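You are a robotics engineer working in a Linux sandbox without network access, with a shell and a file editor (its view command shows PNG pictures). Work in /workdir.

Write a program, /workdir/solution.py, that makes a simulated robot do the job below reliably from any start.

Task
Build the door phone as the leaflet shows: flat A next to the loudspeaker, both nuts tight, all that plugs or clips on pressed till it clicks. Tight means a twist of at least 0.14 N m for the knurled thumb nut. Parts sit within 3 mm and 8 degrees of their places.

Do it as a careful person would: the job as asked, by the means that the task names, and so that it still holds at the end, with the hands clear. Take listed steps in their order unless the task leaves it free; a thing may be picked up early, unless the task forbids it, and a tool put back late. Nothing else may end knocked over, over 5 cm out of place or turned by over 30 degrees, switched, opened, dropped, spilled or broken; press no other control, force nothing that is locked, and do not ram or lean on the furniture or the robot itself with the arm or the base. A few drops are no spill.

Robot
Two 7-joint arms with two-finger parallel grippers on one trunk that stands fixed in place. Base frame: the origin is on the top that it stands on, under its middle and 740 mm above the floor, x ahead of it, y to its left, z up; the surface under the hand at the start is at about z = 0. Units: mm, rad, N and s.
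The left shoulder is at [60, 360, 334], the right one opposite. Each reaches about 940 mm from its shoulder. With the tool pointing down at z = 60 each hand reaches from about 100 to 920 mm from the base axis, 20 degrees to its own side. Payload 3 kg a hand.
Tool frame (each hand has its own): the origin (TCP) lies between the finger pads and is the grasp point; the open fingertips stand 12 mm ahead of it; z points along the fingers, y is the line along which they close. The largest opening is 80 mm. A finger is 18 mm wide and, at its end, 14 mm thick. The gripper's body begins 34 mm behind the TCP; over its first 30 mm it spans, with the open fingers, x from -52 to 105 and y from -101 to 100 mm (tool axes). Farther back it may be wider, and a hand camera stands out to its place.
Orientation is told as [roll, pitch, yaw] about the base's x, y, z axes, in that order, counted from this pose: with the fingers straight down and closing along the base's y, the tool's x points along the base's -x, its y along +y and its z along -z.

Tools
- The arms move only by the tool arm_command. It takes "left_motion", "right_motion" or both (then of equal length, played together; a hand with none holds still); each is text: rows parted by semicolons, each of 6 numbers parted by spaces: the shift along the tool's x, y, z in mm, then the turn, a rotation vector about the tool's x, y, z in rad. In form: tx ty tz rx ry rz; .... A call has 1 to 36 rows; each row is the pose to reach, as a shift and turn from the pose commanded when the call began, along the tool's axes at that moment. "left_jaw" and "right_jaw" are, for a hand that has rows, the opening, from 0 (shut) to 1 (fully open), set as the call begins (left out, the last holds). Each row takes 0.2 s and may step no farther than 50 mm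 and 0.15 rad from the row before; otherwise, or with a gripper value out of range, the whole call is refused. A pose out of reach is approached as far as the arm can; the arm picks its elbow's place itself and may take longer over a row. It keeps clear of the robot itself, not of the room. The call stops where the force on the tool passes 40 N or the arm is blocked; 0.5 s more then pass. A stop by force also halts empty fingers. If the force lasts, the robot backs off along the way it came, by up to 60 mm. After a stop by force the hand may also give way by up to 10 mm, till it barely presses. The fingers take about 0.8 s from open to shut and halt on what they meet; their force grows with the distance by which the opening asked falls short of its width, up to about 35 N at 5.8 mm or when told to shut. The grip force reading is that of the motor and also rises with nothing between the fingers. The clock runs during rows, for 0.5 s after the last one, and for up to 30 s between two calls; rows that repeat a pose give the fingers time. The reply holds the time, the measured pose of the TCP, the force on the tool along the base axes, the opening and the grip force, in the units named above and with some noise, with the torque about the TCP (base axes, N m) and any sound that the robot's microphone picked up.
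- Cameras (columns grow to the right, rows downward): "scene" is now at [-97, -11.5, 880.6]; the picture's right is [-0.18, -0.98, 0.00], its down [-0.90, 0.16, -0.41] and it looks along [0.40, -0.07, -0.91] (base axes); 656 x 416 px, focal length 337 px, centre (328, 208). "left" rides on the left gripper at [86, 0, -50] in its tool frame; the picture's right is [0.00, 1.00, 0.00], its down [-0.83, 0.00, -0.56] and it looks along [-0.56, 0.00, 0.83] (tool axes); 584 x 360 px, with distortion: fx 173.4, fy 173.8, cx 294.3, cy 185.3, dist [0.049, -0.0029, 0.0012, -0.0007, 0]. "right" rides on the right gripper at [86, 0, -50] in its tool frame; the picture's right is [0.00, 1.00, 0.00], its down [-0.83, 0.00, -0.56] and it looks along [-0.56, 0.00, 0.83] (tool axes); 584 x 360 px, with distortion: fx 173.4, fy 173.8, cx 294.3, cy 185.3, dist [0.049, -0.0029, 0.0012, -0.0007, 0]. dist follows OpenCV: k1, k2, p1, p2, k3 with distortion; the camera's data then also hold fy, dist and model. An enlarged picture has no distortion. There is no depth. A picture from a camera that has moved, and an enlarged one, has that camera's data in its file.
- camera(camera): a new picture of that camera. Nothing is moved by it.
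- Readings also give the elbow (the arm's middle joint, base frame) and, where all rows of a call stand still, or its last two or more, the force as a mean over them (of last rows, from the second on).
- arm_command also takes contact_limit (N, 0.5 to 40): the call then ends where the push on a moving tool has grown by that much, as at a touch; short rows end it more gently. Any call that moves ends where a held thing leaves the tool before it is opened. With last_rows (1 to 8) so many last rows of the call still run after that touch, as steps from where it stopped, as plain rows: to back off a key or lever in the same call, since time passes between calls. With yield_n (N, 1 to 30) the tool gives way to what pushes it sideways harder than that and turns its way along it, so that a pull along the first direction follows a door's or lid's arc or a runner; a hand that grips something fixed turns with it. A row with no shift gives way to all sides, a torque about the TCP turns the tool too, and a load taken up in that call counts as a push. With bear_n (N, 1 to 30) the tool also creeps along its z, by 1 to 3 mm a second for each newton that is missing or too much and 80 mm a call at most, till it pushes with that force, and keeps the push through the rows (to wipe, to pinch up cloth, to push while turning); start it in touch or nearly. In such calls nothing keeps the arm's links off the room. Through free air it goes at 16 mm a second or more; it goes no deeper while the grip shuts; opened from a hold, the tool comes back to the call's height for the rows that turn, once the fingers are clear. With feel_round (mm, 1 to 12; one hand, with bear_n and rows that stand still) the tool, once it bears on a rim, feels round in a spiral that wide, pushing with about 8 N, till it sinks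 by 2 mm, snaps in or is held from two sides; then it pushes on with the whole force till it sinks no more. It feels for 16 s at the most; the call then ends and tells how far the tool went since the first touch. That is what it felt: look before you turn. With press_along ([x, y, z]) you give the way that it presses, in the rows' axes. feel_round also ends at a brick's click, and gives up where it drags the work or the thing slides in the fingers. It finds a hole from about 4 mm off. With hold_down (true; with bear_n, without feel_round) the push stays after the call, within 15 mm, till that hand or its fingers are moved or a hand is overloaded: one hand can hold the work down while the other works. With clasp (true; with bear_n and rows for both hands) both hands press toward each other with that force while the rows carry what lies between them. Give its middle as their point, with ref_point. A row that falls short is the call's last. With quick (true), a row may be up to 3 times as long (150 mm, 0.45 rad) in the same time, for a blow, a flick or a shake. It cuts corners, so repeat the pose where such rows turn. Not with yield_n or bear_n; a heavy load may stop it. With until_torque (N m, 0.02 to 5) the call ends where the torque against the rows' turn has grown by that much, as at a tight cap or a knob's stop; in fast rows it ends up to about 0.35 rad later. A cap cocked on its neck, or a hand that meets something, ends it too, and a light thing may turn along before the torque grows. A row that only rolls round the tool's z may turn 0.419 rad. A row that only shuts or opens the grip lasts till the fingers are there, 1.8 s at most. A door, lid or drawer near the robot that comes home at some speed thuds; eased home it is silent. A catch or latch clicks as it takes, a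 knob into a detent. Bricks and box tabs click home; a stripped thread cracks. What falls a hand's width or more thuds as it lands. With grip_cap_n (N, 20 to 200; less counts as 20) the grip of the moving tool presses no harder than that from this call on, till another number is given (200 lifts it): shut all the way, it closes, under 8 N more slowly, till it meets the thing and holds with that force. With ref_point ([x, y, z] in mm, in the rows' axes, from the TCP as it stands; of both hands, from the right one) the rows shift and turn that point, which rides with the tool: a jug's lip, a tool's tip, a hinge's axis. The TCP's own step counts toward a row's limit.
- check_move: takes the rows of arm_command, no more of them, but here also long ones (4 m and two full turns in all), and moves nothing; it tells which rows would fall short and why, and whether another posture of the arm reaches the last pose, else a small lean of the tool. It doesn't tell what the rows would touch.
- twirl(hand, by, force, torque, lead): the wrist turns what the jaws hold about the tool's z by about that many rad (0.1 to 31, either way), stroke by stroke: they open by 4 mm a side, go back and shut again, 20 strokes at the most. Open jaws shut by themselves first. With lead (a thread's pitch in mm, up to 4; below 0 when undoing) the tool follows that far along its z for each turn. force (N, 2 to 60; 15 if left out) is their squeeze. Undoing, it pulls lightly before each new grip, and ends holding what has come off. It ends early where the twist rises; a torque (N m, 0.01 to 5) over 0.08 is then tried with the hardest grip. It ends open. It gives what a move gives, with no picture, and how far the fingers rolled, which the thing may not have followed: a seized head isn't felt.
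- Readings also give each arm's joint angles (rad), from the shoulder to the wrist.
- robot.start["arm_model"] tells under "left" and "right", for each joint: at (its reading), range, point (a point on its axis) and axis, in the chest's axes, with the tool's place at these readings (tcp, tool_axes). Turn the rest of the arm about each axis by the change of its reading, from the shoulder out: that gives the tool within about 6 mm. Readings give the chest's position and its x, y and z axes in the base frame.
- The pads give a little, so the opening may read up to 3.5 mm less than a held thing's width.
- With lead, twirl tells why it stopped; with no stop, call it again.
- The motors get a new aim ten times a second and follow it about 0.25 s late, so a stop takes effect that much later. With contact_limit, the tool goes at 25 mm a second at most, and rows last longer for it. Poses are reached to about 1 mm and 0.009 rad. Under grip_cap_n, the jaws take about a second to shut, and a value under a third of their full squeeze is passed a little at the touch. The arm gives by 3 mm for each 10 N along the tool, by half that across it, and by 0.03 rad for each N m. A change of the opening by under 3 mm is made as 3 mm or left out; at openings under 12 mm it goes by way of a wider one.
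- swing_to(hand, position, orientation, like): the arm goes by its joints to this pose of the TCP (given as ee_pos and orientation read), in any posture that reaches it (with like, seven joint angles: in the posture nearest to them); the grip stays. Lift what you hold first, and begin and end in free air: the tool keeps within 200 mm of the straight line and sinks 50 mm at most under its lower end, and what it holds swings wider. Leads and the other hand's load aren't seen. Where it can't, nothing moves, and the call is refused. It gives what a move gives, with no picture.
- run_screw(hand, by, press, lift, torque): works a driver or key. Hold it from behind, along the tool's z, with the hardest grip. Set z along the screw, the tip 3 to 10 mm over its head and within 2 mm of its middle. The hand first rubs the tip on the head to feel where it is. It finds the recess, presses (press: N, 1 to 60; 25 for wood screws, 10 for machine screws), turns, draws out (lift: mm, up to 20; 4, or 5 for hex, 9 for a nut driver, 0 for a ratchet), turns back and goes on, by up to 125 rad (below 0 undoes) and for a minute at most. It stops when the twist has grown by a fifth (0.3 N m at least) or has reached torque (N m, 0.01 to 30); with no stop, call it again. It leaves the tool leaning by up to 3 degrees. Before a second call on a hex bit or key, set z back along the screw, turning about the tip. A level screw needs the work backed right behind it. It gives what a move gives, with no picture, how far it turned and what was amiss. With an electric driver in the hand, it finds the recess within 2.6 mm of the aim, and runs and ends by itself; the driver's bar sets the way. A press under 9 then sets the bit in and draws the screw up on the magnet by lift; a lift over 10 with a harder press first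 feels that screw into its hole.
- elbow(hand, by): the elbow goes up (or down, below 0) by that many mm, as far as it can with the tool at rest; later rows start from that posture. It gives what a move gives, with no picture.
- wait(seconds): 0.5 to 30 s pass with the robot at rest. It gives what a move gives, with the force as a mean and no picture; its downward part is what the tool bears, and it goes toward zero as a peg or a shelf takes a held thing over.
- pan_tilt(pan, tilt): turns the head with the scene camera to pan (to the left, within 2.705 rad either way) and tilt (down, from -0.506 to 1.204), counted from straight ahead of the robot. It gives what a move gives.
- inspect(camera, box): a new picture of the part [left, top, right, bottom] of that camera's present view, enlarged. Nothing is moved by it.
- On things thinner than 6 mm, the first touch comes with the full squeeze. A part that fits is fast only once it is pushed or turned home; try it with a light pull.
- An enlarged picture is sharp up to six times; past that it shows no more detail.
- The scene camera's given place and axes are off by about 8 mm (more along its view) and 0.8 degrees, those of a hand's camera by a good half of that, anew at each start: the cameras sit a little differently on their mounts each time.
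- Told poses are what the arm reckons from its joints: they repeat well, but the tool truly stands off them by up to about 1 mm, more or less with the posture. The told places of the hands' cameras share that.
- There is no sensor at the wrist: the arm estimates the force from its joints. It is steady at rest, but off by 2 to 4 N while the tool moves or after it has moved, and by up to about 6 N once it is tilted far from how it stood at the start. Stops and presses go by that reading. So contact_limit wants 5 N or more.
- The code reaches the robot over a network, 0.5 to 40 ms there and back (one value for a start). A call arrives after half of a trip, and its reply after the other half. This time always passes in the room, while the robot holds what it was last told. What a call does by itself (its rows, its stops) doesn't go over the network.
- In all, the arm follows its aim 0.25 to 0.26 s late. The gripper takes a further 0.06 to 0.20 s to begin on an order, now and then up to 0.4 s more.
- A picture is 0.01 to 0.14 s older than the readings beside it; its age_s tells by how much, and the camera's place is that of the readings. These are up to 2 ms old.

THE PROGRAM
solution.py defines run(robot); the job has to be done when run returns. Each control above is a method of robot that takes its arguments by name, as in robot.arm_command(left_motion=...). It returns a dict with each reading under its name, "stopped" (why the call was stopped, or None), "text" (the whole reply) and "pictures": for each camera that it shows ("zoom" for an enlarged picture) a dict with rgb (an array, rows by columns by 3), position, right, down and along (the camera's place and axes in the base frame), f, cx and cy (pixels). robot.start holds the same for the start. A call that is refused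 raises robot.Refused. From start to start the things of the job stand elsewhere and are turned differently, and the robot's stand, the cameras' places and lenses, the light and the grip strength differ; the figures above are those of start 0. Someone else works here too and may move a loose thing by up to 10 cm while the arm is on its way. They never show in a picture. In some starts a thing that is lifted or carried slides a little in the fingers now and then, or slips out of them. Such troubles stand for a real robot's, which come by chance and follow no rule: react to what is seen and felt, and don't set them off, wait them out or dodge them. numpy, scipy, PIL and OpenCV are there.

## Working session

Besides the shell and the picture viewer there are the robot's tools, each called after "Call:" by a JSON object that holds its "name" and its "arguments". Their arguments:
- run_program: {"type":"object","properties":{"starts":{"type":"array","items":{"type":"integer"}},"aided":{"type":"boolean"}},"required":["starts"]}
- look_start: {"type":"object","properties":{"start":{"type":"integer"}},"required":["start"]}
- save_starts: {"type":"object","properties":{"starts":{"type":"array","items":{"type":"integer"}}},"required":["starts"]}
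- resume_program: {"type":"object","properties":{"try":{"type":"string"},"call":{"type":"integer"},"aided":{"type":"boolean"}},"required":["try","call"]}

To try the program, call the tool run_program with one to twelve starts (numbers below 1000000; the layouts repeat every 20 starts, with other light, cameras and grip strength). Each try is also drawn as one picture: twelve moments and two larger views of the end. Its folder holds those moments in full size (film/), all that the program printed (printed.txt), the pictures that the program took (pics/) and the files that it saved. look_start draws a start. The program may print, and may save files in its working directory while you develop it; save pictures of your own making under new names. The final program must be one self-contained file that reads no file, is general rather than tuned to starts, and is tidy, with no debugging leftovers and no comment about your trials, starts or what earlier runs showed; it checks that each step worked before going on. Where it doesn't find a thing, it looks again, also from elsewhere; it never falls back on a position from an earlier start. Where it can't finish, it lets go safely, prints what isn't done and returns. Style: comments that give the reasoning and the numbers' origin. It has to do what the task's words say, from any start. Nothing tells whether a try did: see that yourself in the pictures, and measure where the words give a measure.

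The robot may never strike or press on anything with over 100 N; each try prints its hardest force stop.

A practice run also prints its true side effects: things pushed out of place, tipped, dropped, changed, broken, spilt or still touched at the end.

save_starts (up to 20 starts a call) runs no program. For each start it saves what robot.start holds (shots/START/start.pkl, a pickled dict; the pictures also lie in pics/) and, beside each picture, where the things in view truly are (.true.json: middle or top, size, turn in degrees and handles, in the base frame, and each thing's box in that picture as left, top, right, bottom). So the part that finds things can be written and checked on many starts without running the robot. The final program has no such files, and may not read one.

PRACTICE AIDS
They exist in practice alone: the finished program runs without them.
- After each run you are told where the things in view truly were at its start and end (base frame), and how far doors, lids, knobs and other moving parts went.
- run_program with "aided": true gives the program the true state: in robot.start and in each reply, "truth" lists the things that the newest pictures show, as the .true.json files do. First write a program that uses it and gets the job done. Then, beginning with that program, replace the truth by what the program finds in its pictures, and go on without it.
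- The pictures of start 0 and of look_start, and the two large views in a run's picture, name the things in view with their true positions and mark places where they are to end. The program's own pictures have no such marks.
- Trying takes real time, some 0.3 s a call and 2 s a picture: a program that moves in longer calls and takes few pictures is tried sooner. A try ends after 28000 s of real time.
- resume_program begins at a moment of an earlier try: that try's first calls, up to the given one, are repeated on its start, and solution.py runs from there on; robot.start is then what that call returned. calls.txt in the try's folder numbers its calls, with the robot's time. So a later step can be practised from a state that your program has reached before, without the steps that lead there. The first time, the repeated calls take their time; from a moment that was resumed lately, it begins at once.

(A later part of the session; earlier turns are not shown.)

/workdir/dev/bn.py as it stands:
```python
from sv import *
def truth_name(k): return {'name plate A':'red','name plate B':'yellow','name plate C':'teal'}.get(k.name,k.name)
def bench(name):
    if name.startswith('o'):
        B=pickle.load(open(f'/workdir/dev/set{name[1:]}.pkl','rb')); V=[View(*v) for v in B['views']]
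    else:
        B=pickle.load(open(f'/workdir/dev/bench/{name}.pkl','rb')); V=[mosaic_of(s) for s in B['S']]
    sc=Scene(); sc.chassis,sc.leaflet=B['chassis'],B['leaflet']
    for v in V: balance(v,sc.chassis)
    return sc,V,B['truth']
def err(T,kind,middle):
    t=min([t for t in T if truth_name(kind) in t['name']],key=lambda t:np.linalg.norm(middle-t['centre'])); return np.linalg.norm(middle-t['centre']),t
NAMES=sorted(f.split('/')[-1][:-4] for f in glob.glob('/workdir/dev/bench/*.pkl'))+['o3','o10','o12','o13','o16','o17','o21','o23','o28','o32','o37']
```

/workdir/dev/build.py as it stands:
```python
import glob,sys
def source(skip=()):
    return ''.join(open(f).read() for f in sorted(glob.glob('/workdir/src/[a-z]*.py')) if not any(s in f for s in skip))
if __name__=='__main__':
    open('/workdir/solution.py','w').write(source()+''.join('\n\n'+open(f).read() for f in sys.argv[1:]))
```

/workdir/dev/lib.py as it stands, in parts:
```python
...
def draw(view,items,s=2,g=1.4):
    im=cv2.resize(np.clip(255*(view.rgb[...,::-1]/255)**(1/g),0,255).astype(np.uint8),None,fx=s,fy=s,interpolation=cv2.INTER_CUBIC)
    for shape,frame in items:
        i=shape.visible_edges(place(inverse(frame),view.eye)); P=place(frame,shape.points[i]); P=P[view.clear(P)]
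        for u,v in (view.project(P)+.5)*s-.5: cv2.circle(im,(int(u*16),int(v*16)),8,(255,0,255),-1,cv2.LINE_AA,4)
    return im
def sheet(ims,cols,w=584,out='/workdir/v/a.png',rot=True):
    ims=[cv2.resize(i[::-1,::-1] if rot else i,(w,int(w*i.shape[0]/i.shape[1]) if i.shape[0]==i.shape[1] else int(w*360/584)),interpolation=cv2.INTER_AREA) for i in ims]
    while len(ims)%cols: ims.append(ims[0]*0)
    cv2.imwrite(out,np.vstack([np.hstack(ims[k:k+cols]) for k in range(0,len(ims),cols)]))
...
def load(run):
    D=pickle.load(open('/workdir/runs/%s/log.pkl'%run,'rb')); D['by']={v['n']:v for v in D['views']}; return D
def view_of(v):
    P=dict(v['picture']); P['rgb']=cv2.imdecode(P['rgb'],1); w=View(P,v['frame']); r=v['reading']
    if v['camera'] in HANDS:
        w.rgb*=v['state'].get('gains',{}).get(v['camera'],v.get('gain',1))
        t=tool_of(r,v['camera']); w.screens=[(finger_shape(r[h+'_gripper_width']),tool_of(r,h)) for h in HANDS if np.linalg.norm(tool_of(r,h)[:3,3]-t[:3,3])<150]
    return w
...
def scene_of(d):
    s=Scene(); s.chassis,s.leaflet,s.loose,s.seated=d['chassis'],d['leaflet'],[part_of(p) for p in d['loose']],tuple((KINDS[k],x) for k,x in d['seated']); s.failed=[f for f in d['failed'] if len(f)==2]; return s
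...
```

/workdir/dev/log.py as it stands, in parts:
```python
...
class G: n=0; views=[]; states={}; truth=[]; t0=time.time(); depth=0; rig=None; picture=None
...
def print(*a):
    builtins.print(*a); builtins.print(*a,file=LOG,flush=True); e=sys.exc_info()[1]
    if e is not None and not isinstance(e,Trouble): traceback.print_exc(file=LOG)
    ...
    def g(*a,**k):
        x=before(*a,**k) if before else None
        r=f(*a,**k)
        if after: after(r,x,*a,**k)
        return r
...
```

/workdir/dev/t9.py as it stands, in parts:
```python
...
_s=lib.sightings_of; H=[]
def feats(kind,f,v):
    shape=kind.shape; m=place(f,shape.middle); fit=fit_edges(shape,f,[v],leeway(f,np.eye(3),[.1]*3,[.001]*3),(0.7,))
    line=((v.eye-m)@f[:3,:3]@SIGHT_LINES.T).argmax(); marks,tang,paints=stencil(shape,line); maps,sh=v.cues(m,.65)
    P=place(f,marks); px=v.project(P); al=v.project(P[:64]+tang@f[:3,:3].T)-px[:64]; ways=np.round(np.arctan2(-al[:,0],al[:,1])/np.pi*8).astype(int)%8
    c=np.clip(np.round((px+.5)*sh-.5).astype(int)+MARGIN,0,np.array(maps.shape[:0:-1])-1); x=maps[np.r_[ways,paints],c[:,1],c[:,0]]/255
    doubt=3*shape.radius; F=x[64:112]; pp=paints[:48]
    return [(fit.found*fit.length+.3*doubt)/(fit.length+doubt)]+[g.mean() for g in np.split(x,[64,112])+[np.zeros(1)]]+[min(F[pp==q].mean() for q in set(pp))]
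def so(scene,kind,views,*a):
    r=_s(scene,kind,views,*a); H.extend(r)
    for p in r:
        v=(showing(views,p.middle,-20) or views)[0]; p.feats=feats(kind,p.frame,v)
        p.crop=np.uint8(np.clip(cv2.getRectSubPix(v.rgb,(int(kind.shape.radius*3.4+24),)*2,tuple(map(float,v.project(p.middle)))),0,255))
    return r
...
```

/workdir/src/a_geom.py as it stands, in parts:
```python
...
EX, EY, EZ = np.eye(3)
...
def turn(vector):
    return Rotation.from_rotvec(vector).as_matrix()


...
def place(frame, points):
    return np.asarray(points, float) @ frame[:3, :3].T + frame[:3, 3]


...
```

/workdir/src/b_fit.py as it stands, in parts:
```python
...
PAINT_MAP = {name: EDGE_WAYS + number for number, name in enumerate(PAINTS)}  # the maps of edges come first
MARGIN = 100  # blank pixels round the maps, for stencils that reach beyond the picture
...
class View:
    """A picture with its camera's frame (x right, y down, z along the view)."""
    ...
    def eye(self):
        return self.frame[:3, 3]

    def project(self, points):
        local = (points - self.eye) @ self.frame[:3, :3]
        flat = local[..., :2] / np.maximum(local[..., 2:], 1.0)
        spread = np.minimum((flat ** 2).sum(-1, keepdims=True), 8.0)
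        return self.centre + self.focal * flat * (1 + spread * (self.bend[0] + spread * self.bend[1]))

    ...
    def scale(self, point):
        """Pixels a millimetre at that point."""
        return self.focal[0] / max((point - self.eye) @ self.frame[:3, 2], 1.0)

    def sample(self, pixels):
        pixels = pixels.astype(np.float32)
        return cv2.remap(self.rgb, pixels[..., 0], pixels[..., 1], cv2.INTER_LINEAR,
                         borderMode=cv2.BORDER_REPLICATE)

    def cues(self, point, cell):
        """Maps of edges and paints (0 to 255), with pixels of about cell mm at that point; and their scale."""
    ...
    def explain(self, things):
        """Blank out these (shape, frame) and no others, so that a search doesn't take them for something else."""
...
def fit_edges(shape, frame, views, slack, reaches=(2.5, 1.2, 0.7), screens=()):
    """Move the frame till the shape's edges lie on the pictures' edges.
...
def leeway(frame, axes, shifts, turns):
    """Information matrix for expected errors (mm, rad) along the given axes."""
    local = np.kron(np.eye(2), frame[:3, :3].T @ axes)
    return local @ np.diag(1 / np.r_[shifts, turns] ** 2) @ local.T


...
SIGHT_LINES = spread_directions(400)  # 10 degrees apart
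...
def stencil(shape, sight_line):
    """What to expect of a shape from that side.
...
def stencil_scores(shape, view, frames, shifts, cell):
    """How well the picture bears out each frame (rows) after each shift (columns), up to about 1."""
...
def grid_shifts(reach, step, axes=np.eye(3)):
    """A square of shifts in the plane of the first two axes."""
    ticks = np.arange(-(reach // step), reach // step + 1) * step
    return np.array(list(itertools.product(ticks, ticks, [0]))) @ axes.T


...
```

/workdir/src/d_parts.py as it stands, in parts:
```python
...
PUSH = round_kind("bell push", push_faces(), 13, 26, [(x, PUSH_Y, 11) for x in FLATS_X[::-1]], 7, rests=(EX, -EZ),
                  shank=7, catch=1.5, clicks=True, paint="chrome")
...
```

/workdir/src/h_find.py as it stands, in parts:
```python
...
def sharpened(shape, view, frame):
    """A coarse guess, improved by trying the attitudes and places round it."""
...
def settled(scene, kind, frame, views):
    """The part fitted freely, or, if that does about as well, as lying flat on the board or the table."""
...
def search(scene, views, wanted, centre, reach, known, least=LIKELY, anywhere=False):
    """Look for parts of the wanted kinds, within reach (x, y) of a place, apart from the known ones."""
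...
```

View /workdir/v/a.png

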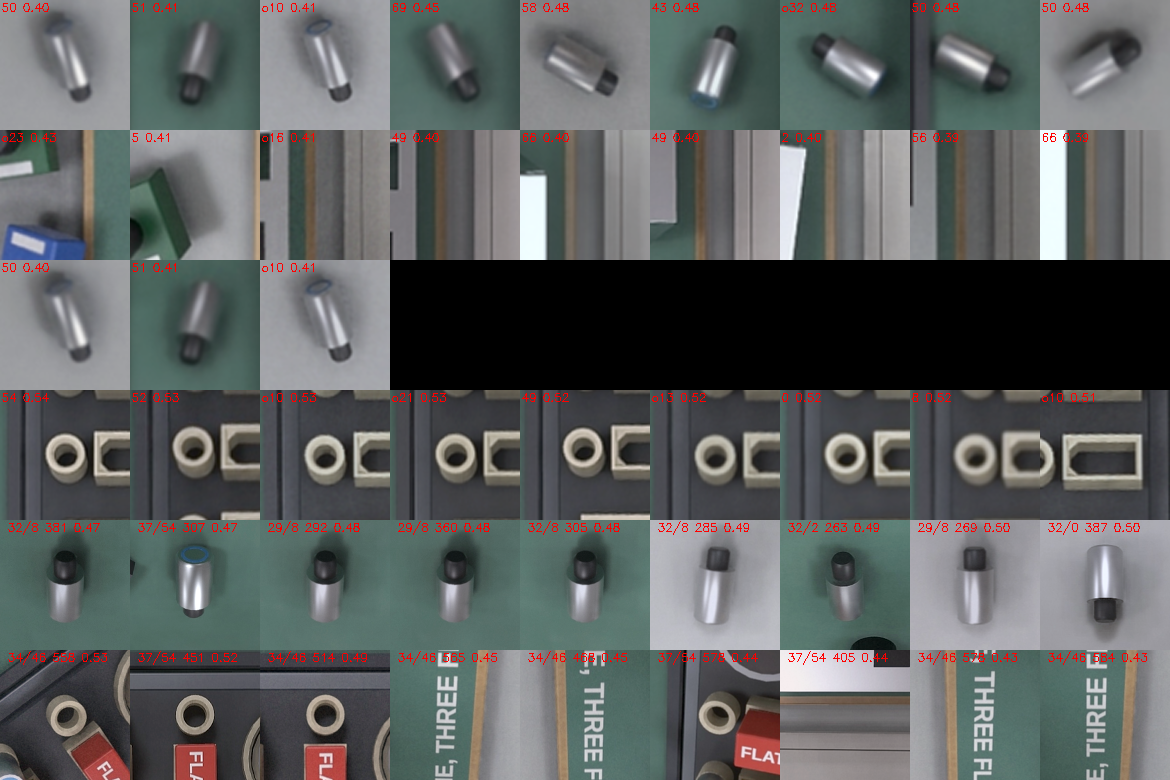

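```bash
cd /workdir/dev; export OPENBLAS_NUM_THREADS=1; cat > t10.py <<'EOF'
from bn import *
import lib
src=open('t9.py').read(); exec(src[src.index('def feats'):src.index('def so(')])
ims=[]
for run,n in (('037_start54',384),):
    D=load(run); v=D['by'][n]
    sc=scene_of(v['state']); p=[p for p in sc.loose if np.allclose(p.middle,v['point'])][0]; w=view_of(v); w.explain(w.screens); print(p.frame,w.scale(p.middle))
    for lab,o in (('start',p),('plain',settled(sc,p.kind,p.frame,[w])),('sharp',settled(sc,p.kind,sharpened(p.kind.shape,w,p.frame),[w])),*[('search',x) for x in search(sc,[w],[p.kind],p.middle,(0,0),[x for x in sc.loose if x is not p],0)]):
        w.explain(w.screens); print('   ',lab,'%.2f d%.1f'%(o.score,err(v['truth'],p.kind,o.middle)[0]),np.array(feats(p.kind,o.frame,w))); ims.append(draw(w,[(p.kind.shape,o.frame)],2)[200:520,420:740])
    maps,sh=w.cues(p.middle,.65)
    for k in ('chrome','dark'): ims.append(cv2.cvtColor(cv2.resize(maps[PAINT_MAP[k]][100:-100,100:-100],(1168,720))[200:520,420:740],cv2.COLOR_GRAY2BGR))
sheet(ims,6,240,rot=False)
EOF
python3 t10.py; sed -n '/^class Shape/,$p' ../src/a_geom.py
```

```text
[[   0.08    0.74   -0.66  407.31]
 [   0.07    0.66    0.75 -153.45]
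 [   0.99   -0.11   -0.     15.45]
 [   0.      0.      0.      1.  ]] 4.116646308895891
    start 0.45 d1.6 [0.31 0.38 0.63 0.   0.   0.53]
    plain 0.39 d2.1 [0.33 0.39 0.61 0.01 0.   0.49]
    sharp 0.37 d2.1 [0.32 0.4  0.5  0.01 0.   0.35]
    search 0.51 d0.5 [0.51 0.33 0.68 0.   0.   0.62]
class Shape:
    """A surface of flat convex faces, and what a camera sees of it. The backing's edges don't count."""

    def __init__(self, faces, spacing=1.0, backing=()):
        self.faces, self.spacing = faces, spacing
        triangles, self.colours, edges = [], [], {}
        for corners, colour in [*faces, *backing]:
            triangles += [corners[[0, k - 1, k]] for k in range(2, len(corners))]
            self.colours += [colour] * (len(corners) - 2)
        for corners, colour in faces:
            normal = unit(np.cross(corners, np.roll(corners, -1, 0)).sum(0))
            for k in range(len(corners)):
                ends = corners[k - 1], corners[k]
                key = frozenset(tuple(np.round(end, 3)) for end in ends)
                edges.setdefault(key, (ends, []))[1].append((normal, colour))
        self.triangles = np.array(triangles)
        self.colours = np.array(self.colours)
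        self.corners = np.unique(self.triangles.reshape(-1, 3), axis=0)
        self.middle = (self.corners.min(0) + self.corners.max(0)) / 2
        self.radius = np.linalg.norm(self.corners - self.middle, axis=1).max()

        self.ends = np.array([ends for ends, _ in edges.values()])
        sides = [(met[0], met[-1], len(met)) for _, met in edges.values()]
        normals = np.array([[a[0], b[0]] for a, b, _ in sides])
        # Facets of a round wall (15 degrees apart) show only as its outline.
        crease = np.array([count == 1 or a[1] != b[1] or a[0] @ b[0] < 0.8
                           for a, b, count in sides])
        fillets = np.array([FILLETS.get(a[1], 0) * (count == 2 and a[1] == b[1]) for a, b, count in sides])
        run = self.ends[:, 1] - self.ends[:, 0]
        length = np.linalg.norm(run, axis=1)
        counts = np.maximum(1, np.round(length / spacing)).astype(int)
        self.edge = np.repeat(np.arange(len(counts)), counts)
        self.share = np.concatenate([(np.arange(n) + 0.5) / n for n in counts])
        self.points = self.ends[self.edge, 0] + self.share[:, None] * run[self.edge]
        self.tangents = unit(run)[self.edge]
        self.normals, self.crease, self.fillets = normals[self.edge], crease[self.edge], fillets[self.edge]
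        self.weights = (length / counts / spacing)[self.edge]

    def hits(self, eye, targets):
        """First face on the ray from eye to each target: (share of the way, index)."""
        a = self.triangles[:, 0] - eye
        b, c = self.triangles[:, 1] - eye, self.triangles[:, 2] - eye
        normal = np.cross(b - a, c - a)
        depth = (a * normal).sum(1)
        front = np.flatnonzero(depth < 0)
        a, b, c, rays = a[front], b[front], c[front], targets - eye
        ray, face = np.nonzero((rays @ np.cross(a, b).T <= 0) & (rays @ np.cross(b, c).T <= 0)
                               & (rays @ np.cross(c, a).T <= 0))
        face = front[face]
        share = depth[face] / np.minimum((rays[ray] * normal[face]).sum(1), -1e-9)
        shares, faces = np.full(len(rays), np.inf), np.zeros(len(rays), int)
        nearest_last = np.argsort(-share)
        shares[ray[nearest_last]], faces[ray[nearest_last]] = share[nearest_last], face[nearest_last]
        return shares, faces

    def hides(self, eye, targets, slack=0.4):
        return self.hits(eye, targets)[0] < 1 - slack / np.linalg.norm(targets - eye, axis=1)

    def visible_edges(self, eye, among=True):
        facing = np.einsum("nij,nj->ni", self.normals, eye - self.points) > 0
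        shown = np.flatnonzero(np.where(self.crease, facing.any(1), facing[:, 0] != facing[:, 1]) & among)
        return shown[~self.hides(eye, self.points[shown])]

    def apparent(self, index, eye):
        """Where these edge points show: a fillet's outline is where the sight grazes it, else its middle."""
        points, normals = self.points[index], self.normals[index]
        outward, grazing = normals.sum(1), unit(np.cross(self.tangents[index], points - eye))
        grazing *= np.sign((grazing * outward).sum(1, keepdims=True))
        both_seen = (np.einsum("nij,nj->ni", normals, eye - points) > 0).all(1, keepdims=True)
        return points + self.fillets[index, None] * (np.where(both_seen, unit(outward), grazing) - outward)

    def colours_seen(self, eye, targets):
        """The colour on the ray to each target; "" where it misses the shape."""
        share, index = self.hits(eye, targets)
        return np.where(np.isfinite(share), self.colours[index], "")
```

View /workdir/v/a.png

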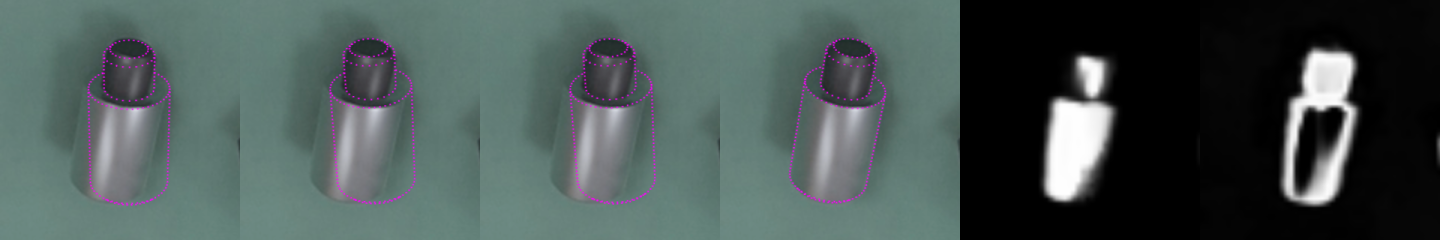

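```bash
cd /workdir/dev; export OPENBLAS_NUM_THREADS=1; cat > t11.py <<'EOF'
from lib import *
R=pickle.load(open('/tmp/push_even.pkl','rb'))+pickle.load(open('/tmp/push_odd.pkl','rb')); O=[]; shape=PUSH.shape
for tag,lab,c,f,ch,s in R:
    v=View(*c); m=place(f,shape.middle); fit=fit_edges(shape,f,[v],leeway(f,np.eye(3),[.1]*3,[.001]*3),(0.7,)); doubt=3*shape.radius
    line=((v.eye-m)@f[:3,:3]@SIGHT_LINES.T).argmax(); marks,tang,paints=stencil(shape,line); maps,sh=v.cues(m,.65)
    P=place(f,marks); px=v.project(P); al=v.project(P[:64]+tang@f[:3,:3].T)-px[:64]; ways=np.round(np.arctan2(-al[:,0],al[:,1])/np.pi*8).astype(int)%8
    cc=np.clip(np.round((px+.5)*sh-.5).astype(int)+MARGIN,0,np.array(maps.shape[:0:-1])-1); x=maps[np.r_[ways,paints],cc[:,1],cc[:,0]]/255
    E,F,Rm=np.split(x,[64,112]); pf,pr=paints[:48],paints[48:]; g=lambda a,k,d:a[k].mean() if k.any() else d
    D,C=PAINT_MAP['dark'],PAINT_MAP['chrome']
    here=stencil_scores(shape,v,f[None],grid_shifts(1,.5),.65).max(); ring_=np.array([turn(EZ*k*np.pi/12)@EX*9 for k in range(24)])
    off=stencil_scores(shape,v,f[None],ring_,.65).max()
    L=v.sample(px[None,64:112])[0].mean(-1)
    O.append((tag,lab,[(fit.found*fit.length+.3*doubt)/(fit.length+doubt),E.mean(),g(F,pf==D,0),g(Rm,pr==D,.5),g(F,pf==C,0),g(Rm,pr==C,0),here,off,np.log((np.percentile(L[pf==C],85)+30)/(np.median(L[pf==D])+30)) if (pf==D).any() and (pf==C).any() else 0]))
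pickle.dump(O,open('/tmp/pf.pkl','wb'))
EOF
python3 t11.py; cat > t12.py <<'EOF'
import pickle,numpy as np
np.set_printoptions(precision=2,suppress=True,linewidth=170)
O=pickle.load(open('/tmp/pf.pkl','rb')); X=np.array([o[2] for o in O]); y=np.array([o[1] for o in O])==1; g=np.array([o[0][:3] for o in O])
print('edges E Fd Rd Fc Rc here off contrast')
for k in ('far','any','nea'):
    for l in (1,0): s=X[(g==k)&(y==l)]; print(k,l,np.percentile(s,5 if l else 50,0),np.percentile(s,50 if l else 95,0))
def rep(n,s): print(n,*['%s T%s F%s'%(k,np.sort(s[(g==k)&y])[:3],np.sort(s[(g==k)&~y])[::-1][:3]) for k in ('far','any','nea')])
e,E,Fd,Rd,Fc,Rc,here,off,con=X.T
rep('base',.65*e+.35*here); rep('off ',.6*e+.4*(here-off*.8)+.08); rep('min ',.6*e+.2*E+.2*np.minimum(Fd-Rd,Fc-Rc/2)); rep('mul ',.6*e+.2*E+.25*(Fd*(1-Rd))*Fc); rep('both',.5*e+.15*E+.2*(Fd*(1-Rd))*Fc+.3*(here-off))
EOF
python3 t12.py
```

```text
edges E Fd Rd Fc Rc here off contrast
far 1 [0.41 0.35 0.69 0.   0.66 0.   0.49 0.23 0.76] [0.52 0.45 0.84 0.02 0.81 0.01 0.61 0.28 1.06]
far 0 [0.25 0.19 0.73 0.46 0.7  0.25 0.37 0.33 0.11] [0.41 0.4  0.92 0.76 0.96 0.48 0.48 0.42 0.45]
any 1 [0.36 0.3  0.69 0.   0.63 0.08 0.47 0.28 0.79] [0.36 0.33 0.75 0.   0.97 0.74 0.48 0.33 0.84]
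any 0 [0.36 0.35 0.82 0.5  0.61 0.31 0.45 0.36 0.25] [0.52 0.74 0.95 0.93 0.81 0.56 0.58 0.46 1.02]
nea 1 [0.47 0.36 0.64 0.   0.56 0.   0.5  0.24 0.67] [0.56 0.43 0.79 0.02 0.71 0.   0.57 0.3  1.05]
nea 0 [0.35 0.33 0.49 0.38 0.5  0.23 0.35 0.3  0.24] [0.48 0.48 0.9  0.8  0.82 0.54 0.52 0.44 0.73]
base far T[0.4  0.41 0.41] F[0.43 0.41 0.4 ] any T[0.4  0.41 0.41] F[0.59 0.58 0.57] nea T[0.48 0.48 0.49] F[0.64 0.64 0.56]
off  far T[0.38 0.39 0.41] F[0.42 0.39 0.39] any T[0.38 0.39 0.41] F[0.59 0.59 0.59] nea T[0.46 0.46 0.46] F[0.64 0.63 0.58]
min  far T[0.39 0.4  0.41] F[0.42 0.39 0.39] any T[0.39 0.4  0.41] F[0.54 0.54 0.53] nea T[0.41 0.44 0.44] F[0.57 0.57 0.43]
mul  far T[0.39 0.43 0.44] F[0.44 0.4  0.38] any T[0.39 0.44 0.48] F[0.54 0.52 0.52] nea T[0.43 0.46 0.46] F[0.6  0.6  0.47]
both far T[0.38 0.39 0.39] F[0.42 0.38 0.37] any T[0.38 0.4  0.42] F[0.51 0.5  0.5 ] nea T[0.37 0.43 0.44] F[0.58 0.58 0.5 ]
```

```bash
cd /workdir/dev; cat >> t12.py <<'EOF'
b=.65*e+.35*here
print(np.sort(con[y])[:8],np.sort(Rd[y])[::-1][:8])
for n,s in (('con',b-.3*np.clip(.65-con,0,1)),('Rd',b-.15*Rd),('conRd',b-.3*np.clip(.65-con,0,1)-.15*Rd),('Fd',b-.2*(1-Fd*(1-Rd))+.04)):
    rep(n,s); print('    false >.36:',[int(((g==k)&~y&(s>.36)).sum()) for k in ('far','any','nea')],[O[i][0] for i in np.argsort(-s*~y)[:5]])
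print([int(((g==k)&~y&(b>.36)).sum()) for k in ('far','any','nea')])
EOF
python3 t12.py | tail -10
```

```text
[0.5  0.5  0.59 0.62 0.63 0.63 0.64 0.64] [0.87 0.86 0.72 0.7  0.69 0.68 0.68 0.65]
con far T[0.4  0.41 0.41] F[0.4  0.38 0.38] any T[0.4  0.41 0.41] F[0.59 0.55 0.55] nea T[0.46 0.48 0.48] F[0.64 0.64 0.45]
    false >.36: [4, 205, 39] ['near 37/54 451', 'near 34/46 514', 'any o10', 'any o12', 'any 55']
Rd far T[0.39 0.4  0.4 ] F[0.39 0.38 0.37] any T[0.39 0.41 0.41] F[0.54 0.54 0.53] nea T[0.38 0.43 0.44] F[0.57 0.56 0.48]
    false >.36: [5, 200, 51] ['near 37/54 451', 'near 34/46 514', 'any 55', 'any o10', 'any 53']
conRd far T[0.39 0.4  0.4 ] F[0.38 0.36 0.34] any T[0.39 0.41 0.41] F[0.54 0.54 0.53] nea T[0.38 0.43 0.44] F[0.57 0.56 0.44]
    false >.36: [1, 101, 31] ['near 37/54 451', 'near 34/46 514', 'any 55', 'any o10', 'any 53']
Fd far T[0.37 0.4  0.4 ] F[0.41 0.36 0.36] any T[0.37 0.4  0.4 ] F[0.5  0.5  0.48] nea T[0.38 0.42 0.44] F[0.53 0.53 0.44]
    false >.36: [2, 147, 8] ['near 37/54 451', 'near 34/46 514', 'any o12', 'any o10', 'any o12']
[68, 537, 80]
```

```bash
cd /workdir && wc -l src/*.py && cat src/h_find.py
```

```text
   199 src/a_geom.py
   369 src/b_fit.py
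   131 src/c_shapes.py
   190 src/d_parts.py
   248 src/e_arm.py
   236 src/f_rig.py
   140 src/g_setup.py
   173 src/h_find.py
   340 src/i_plan.py
   157 src/j_look.py
   317 src/k_handle.py
   131 src/l_job.py
  2631 total


# ---------------------------------------------------------------------------
# Finding the parts
# ---------------------------------------------------------------------------

# Scores of a match. From near, a part gets 0.45 and more; from afar, a faint one 0.37; chance gives up to 0.4.
CERTAIN, LIKELY, FAINT, POSSIBLE = 0.6, 0.42, 0.36, 0.3


def grounded(kind, axes):
    """The frame of a part with these axes that stands on z = 0 with its middle over the origin."""
    return pose(np.r_[-axes[:2] @ kind.shape.middle, -(kind.shape.corners @ axes[2]).min()], axes)


@functools.lru_cache(maxsize=None)
def attitudes(kind, leaning):
    """The ways in which a part can lie on a level top, or lean on something."""
    ups = np.array(kind.rests)
    if leaning and kind.symmetry == 0:
        ups = about(1, np.linspace(0, np.pi, 13)) @ EZ
    elif leaning:
        ups = spread_directions(130)
        ups = ups[(ups[:, 1] >= 0) | (kind.symmetry == 1)]
        # The cover is too broad to end up on edge.
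        ups = ups[(ups[:, 2] > 0.93) | (kind is not COVER)]
    # Steps in yaw move the part's rim by about 5 mm.
    turns = 24 if leaning and kind is not COVER else max(36, int(kind.shape.radius * 1.2))
    frames = []
    for up in ups:
        count = turns if abs(up[2]) < 0.99 else turns // kind.symmetry if kind.symmetry else 1
        frames += [grounded(kind, turn(EZ * 2 * np.pi * k / turns) @ shortest_turn(up, EZ)) for k in range(count)]
    return np.array(frames)


def turned_about(frame, point, vector):
    return pose(point + turn(vector) @ (frame[:3, 3] - point), turn(vector) @ frame[:3, :3])


def sharpened(shape, view, frame):
    """A coarse guess, improved by trying the attitudes and places round it."""
    for angle in (0.14, 0.07):
        vectors = np.array(list(itertools.product((0, -1, 1), repeat=3))) * min(angle, 3 / shape.radius)
        frames = [turned_about(frame, place(frame, shape.middle), vector) for vector in vectors]
        frame = best_placings(shape, view, frames, grid_shifts(2.1, 0.7), 1)[0][1]
    return frame


def judged(scene, kind, frame, views, slack):
    """The part fitted to the pictures from that first guess, scored by its edges and its paints."""
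    fit = fit_edges(kind.shape, frame, views, slack, (2.0, 1.2, 0.7), scene.nests_under(place(frame, kind.shape.middle)))
    # A side that shows few edges fits almost anything, so few edges count for less.
    doubt = 3 * kind.shape.radius
    edges = (fit.found * fit.length + 0.3 * doubt) / (fit.length + doubt)
    painted = stencil_scores(kind.shape, views[0], fit.frame[None], grid_shifts(1, 0.5), 0.65).max()
    return Part(kind, fit.frame, 0.65 * edges + 0.35 * painted)


def lowered(kind, frame, view, level):
    """The frame slid along the line of sight, so that its picture stays the same, till it touches that level."""
    sight = place(frame, kind.shape.middle) - view.eye
    return shifted(frame, sight * (level - place(frame, kind.shape.corners)[:, 2].min()) / sight[2])


def rests_of(kind):
    """The part's ways of lying, each as (its rank, the direction that is up in it)."""
    rests = list(enumerate(kind.rests))
    return rests + [(number, -rest) for number, rest in rests if kind.symmetry == 2 and not rest[2]]


def nearest_rest(kind, frame):
    rests = rests_of(kind)
    if kind.symmetry == 0:
        rests = [(number, rest if rest[2] else unit(frame[2, :3] * [1, 1, 0])) for number, rest in rests]
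    return max(rests, key=lambda rest: rest[1] @ frame[2, :3])


def settled(scene, kind, frame, views):
    """The part fitted freely, or, if that does about as well, as lying flat on the board or the table."""
    free = judged(scene, kind, frame, views, leeway(frame, np.eye(3), [4, 4, 3], [0.15] * 3))
    number, up = nearest_rest(kind, free.frame)
    tilt, options = angle_between(up, free.frame[2, :3]), [free]
    # A free fit always gains a little by chance, and most parts lie in their usual way.
    free.score -= 0.04 if tilt > 0.13 else 0.08
    if tilt < 0.35 and not scene.over_phone(free.middle):
        flat = turned_about(free.frame, free.middle, turn_vector(shortest_turn(free.frame[:3, :3] @ up, EZ)))
        for level in (0, BOARD_TOP):
            start = lowered(kind, flat, views[0], level)
            # On the board its middle has to be over it; on the table no part of it may be in the board.
            if (scene.level(place(start, kind.shape.middle), 3) if level
                    else not scene.level(place(start, kind.shape.corners), -5).any()):
                slack = leeway(start, np.eye(3), [3, 3, 0.4], [0.001, 0.001, 0.1])
                options.append(judged(scene, kind, start, views, slack))
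    part = max(options, key=lambda option: option.score)
    part.score -= 0.04 * (number > 0)
    return part


def showing(views, point, margin):
    """The views that show the point with so many mm to spare, the nearest first."""
    return sorted((view for view in views if view.inside(view.project(point), margin * view.scale(point))),
                  key=lambda view: np.linalg.norm(view.eye - point))


def paint_area(view, paint, point, radius):
    """Square millimetres of that paint near the point that nothing known explains."""
    maps, shrink = view.cues(point, 0.65)
    scale = view.scale(point) * shrink
    (left, top), reach = (view.project(point) * shrink).astype(int) + MARGIN, int(radius * scale)
    patch = maps[PAINT_MAP[paint], max(top - reach, 0):top + reach, max(left - reach, 0):left + reach]
    return cv2.erode(np.uint8(patch > 150), np.ones((3, 3))).sum() / scale ** 2


def sightings_of(scene, kind, views, spots, pitch, leaning):
    """The likeliest places of that kind of part round these spots, each fitted."""
    radius, guesses = kind.shape.radius, []
    step = 2.5 if leaning or radius > 40 else 1.5
    for spot in spots:
        middle = spot + 12 * EZ
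        for view in showing(views, middle, -pitch / 2)[:1]:
            if paint_area(view, kind.paint, middle, pitch / 2 + (0 if leaning else 0.6 * radius)) > 8:
                frames = attitudes(kind, leaning) + pose(spot) - np.eye(4)
                shifts = grid_shifts(pitch / 2 + 1, step)
                guesses += [(score - scene.distrust(kind, frame), frame, view)
                            for score, frame in best_placings(kind.shape, view, frames, shifts, 6, step / 2.3)]
    parts, tried = [], []
    for score, frame, view in sorted(guesses, key=lambda guess: -guess[0]):
        middle = place(frame, kind.shape.middle)
        rivals = [up for other, up in tried if np.linalg.norm(middle - other) < 12]
        # Each place gets a few fits, in attitudes that differ.
        if (score > 0.28 and len(rivals) < 4 and all(up @ frame[:3, 2] < 0.97 for up in rivals)
                and len(tried) < 4 * (len(kind.seats) + 1)):
            tried.append((middle, frame[:3, 2]))
            parts.append(settled(scene, kind, sharpened(kind.shape, view, frame) if leaning else frame, [view]))
            parts[-1].score -= scene.distrust(kind, parts[-1].frame)
    return parts


def overlap(one, other):
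    """Do two parts claim the same space?"""
    def inside(part, host):
        points = as_balls(place(part.frame, part.kind.shape.points[::5]))
        return (Blocks(placed_blocks(host.frame, host.kind.blocks)).gaps(points) < 1).mean()
    return max(inside(one, other), inside(other, one)) > 0.15


def search(scene, views, wanted, centre, reach, known, least=LIKELY, anywhere=False):
    """Look for parts of the wanted kinds, within reach (x, y) of a place, apart from the known ones."""
    pitch = 36
    spots = centre + grid_shifts(max(reach), pitch)
    spots = [scene.ground(spot) for spot in spots if (np.abs(spot - centre)[:2] <= reach).all()]
    fixed = [(LEAFLET, scene.leaflet)] + [(kind.shape, scene.seat_frame(seat)) for kind, seat in scene.seated]
    found = []
    # The most telling parts come first, so that what they cover can't mislead the search for the rest.
    for kind in (*PLATES, FOB, SPEAKER, CAMERA, COVER, BEZEL, NUT, HOOD, PUSH):
        count, sightings = wanted.count(kind), []
        # A poor match of a part lying flat may be a good one of that part leaning.
        for leaning, enough in ((False, CERTAIN), (True, least)):
            if not count:
                break
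            # Nests, sockets and print could pass for the colourless parts; the vivid ones may stand in nests.
            plain = kind.paint in ("dark", "steel", "chrome") and not anywhere
            fixture = [(FIXTURE, scene.chassis), (CAPTION, scene.chassis)] * plain
            for view in views:
                view.explain(fixed + fixture + view.screens + [(p.kind.shape, p.frame) for p in [*known, *found]])
            sightings += sightings_of(scene, kind, views, spots, pitch, leaning)
            for part in sorted(sightings, key=lambda part: -part.score):
                if count and part.score > enough and not any(overlap(part, other) for other in [*known, *found]):
                    found.append(part)
                    count -= 1
    for view in views:
        view.forget_cues()
    return found
```

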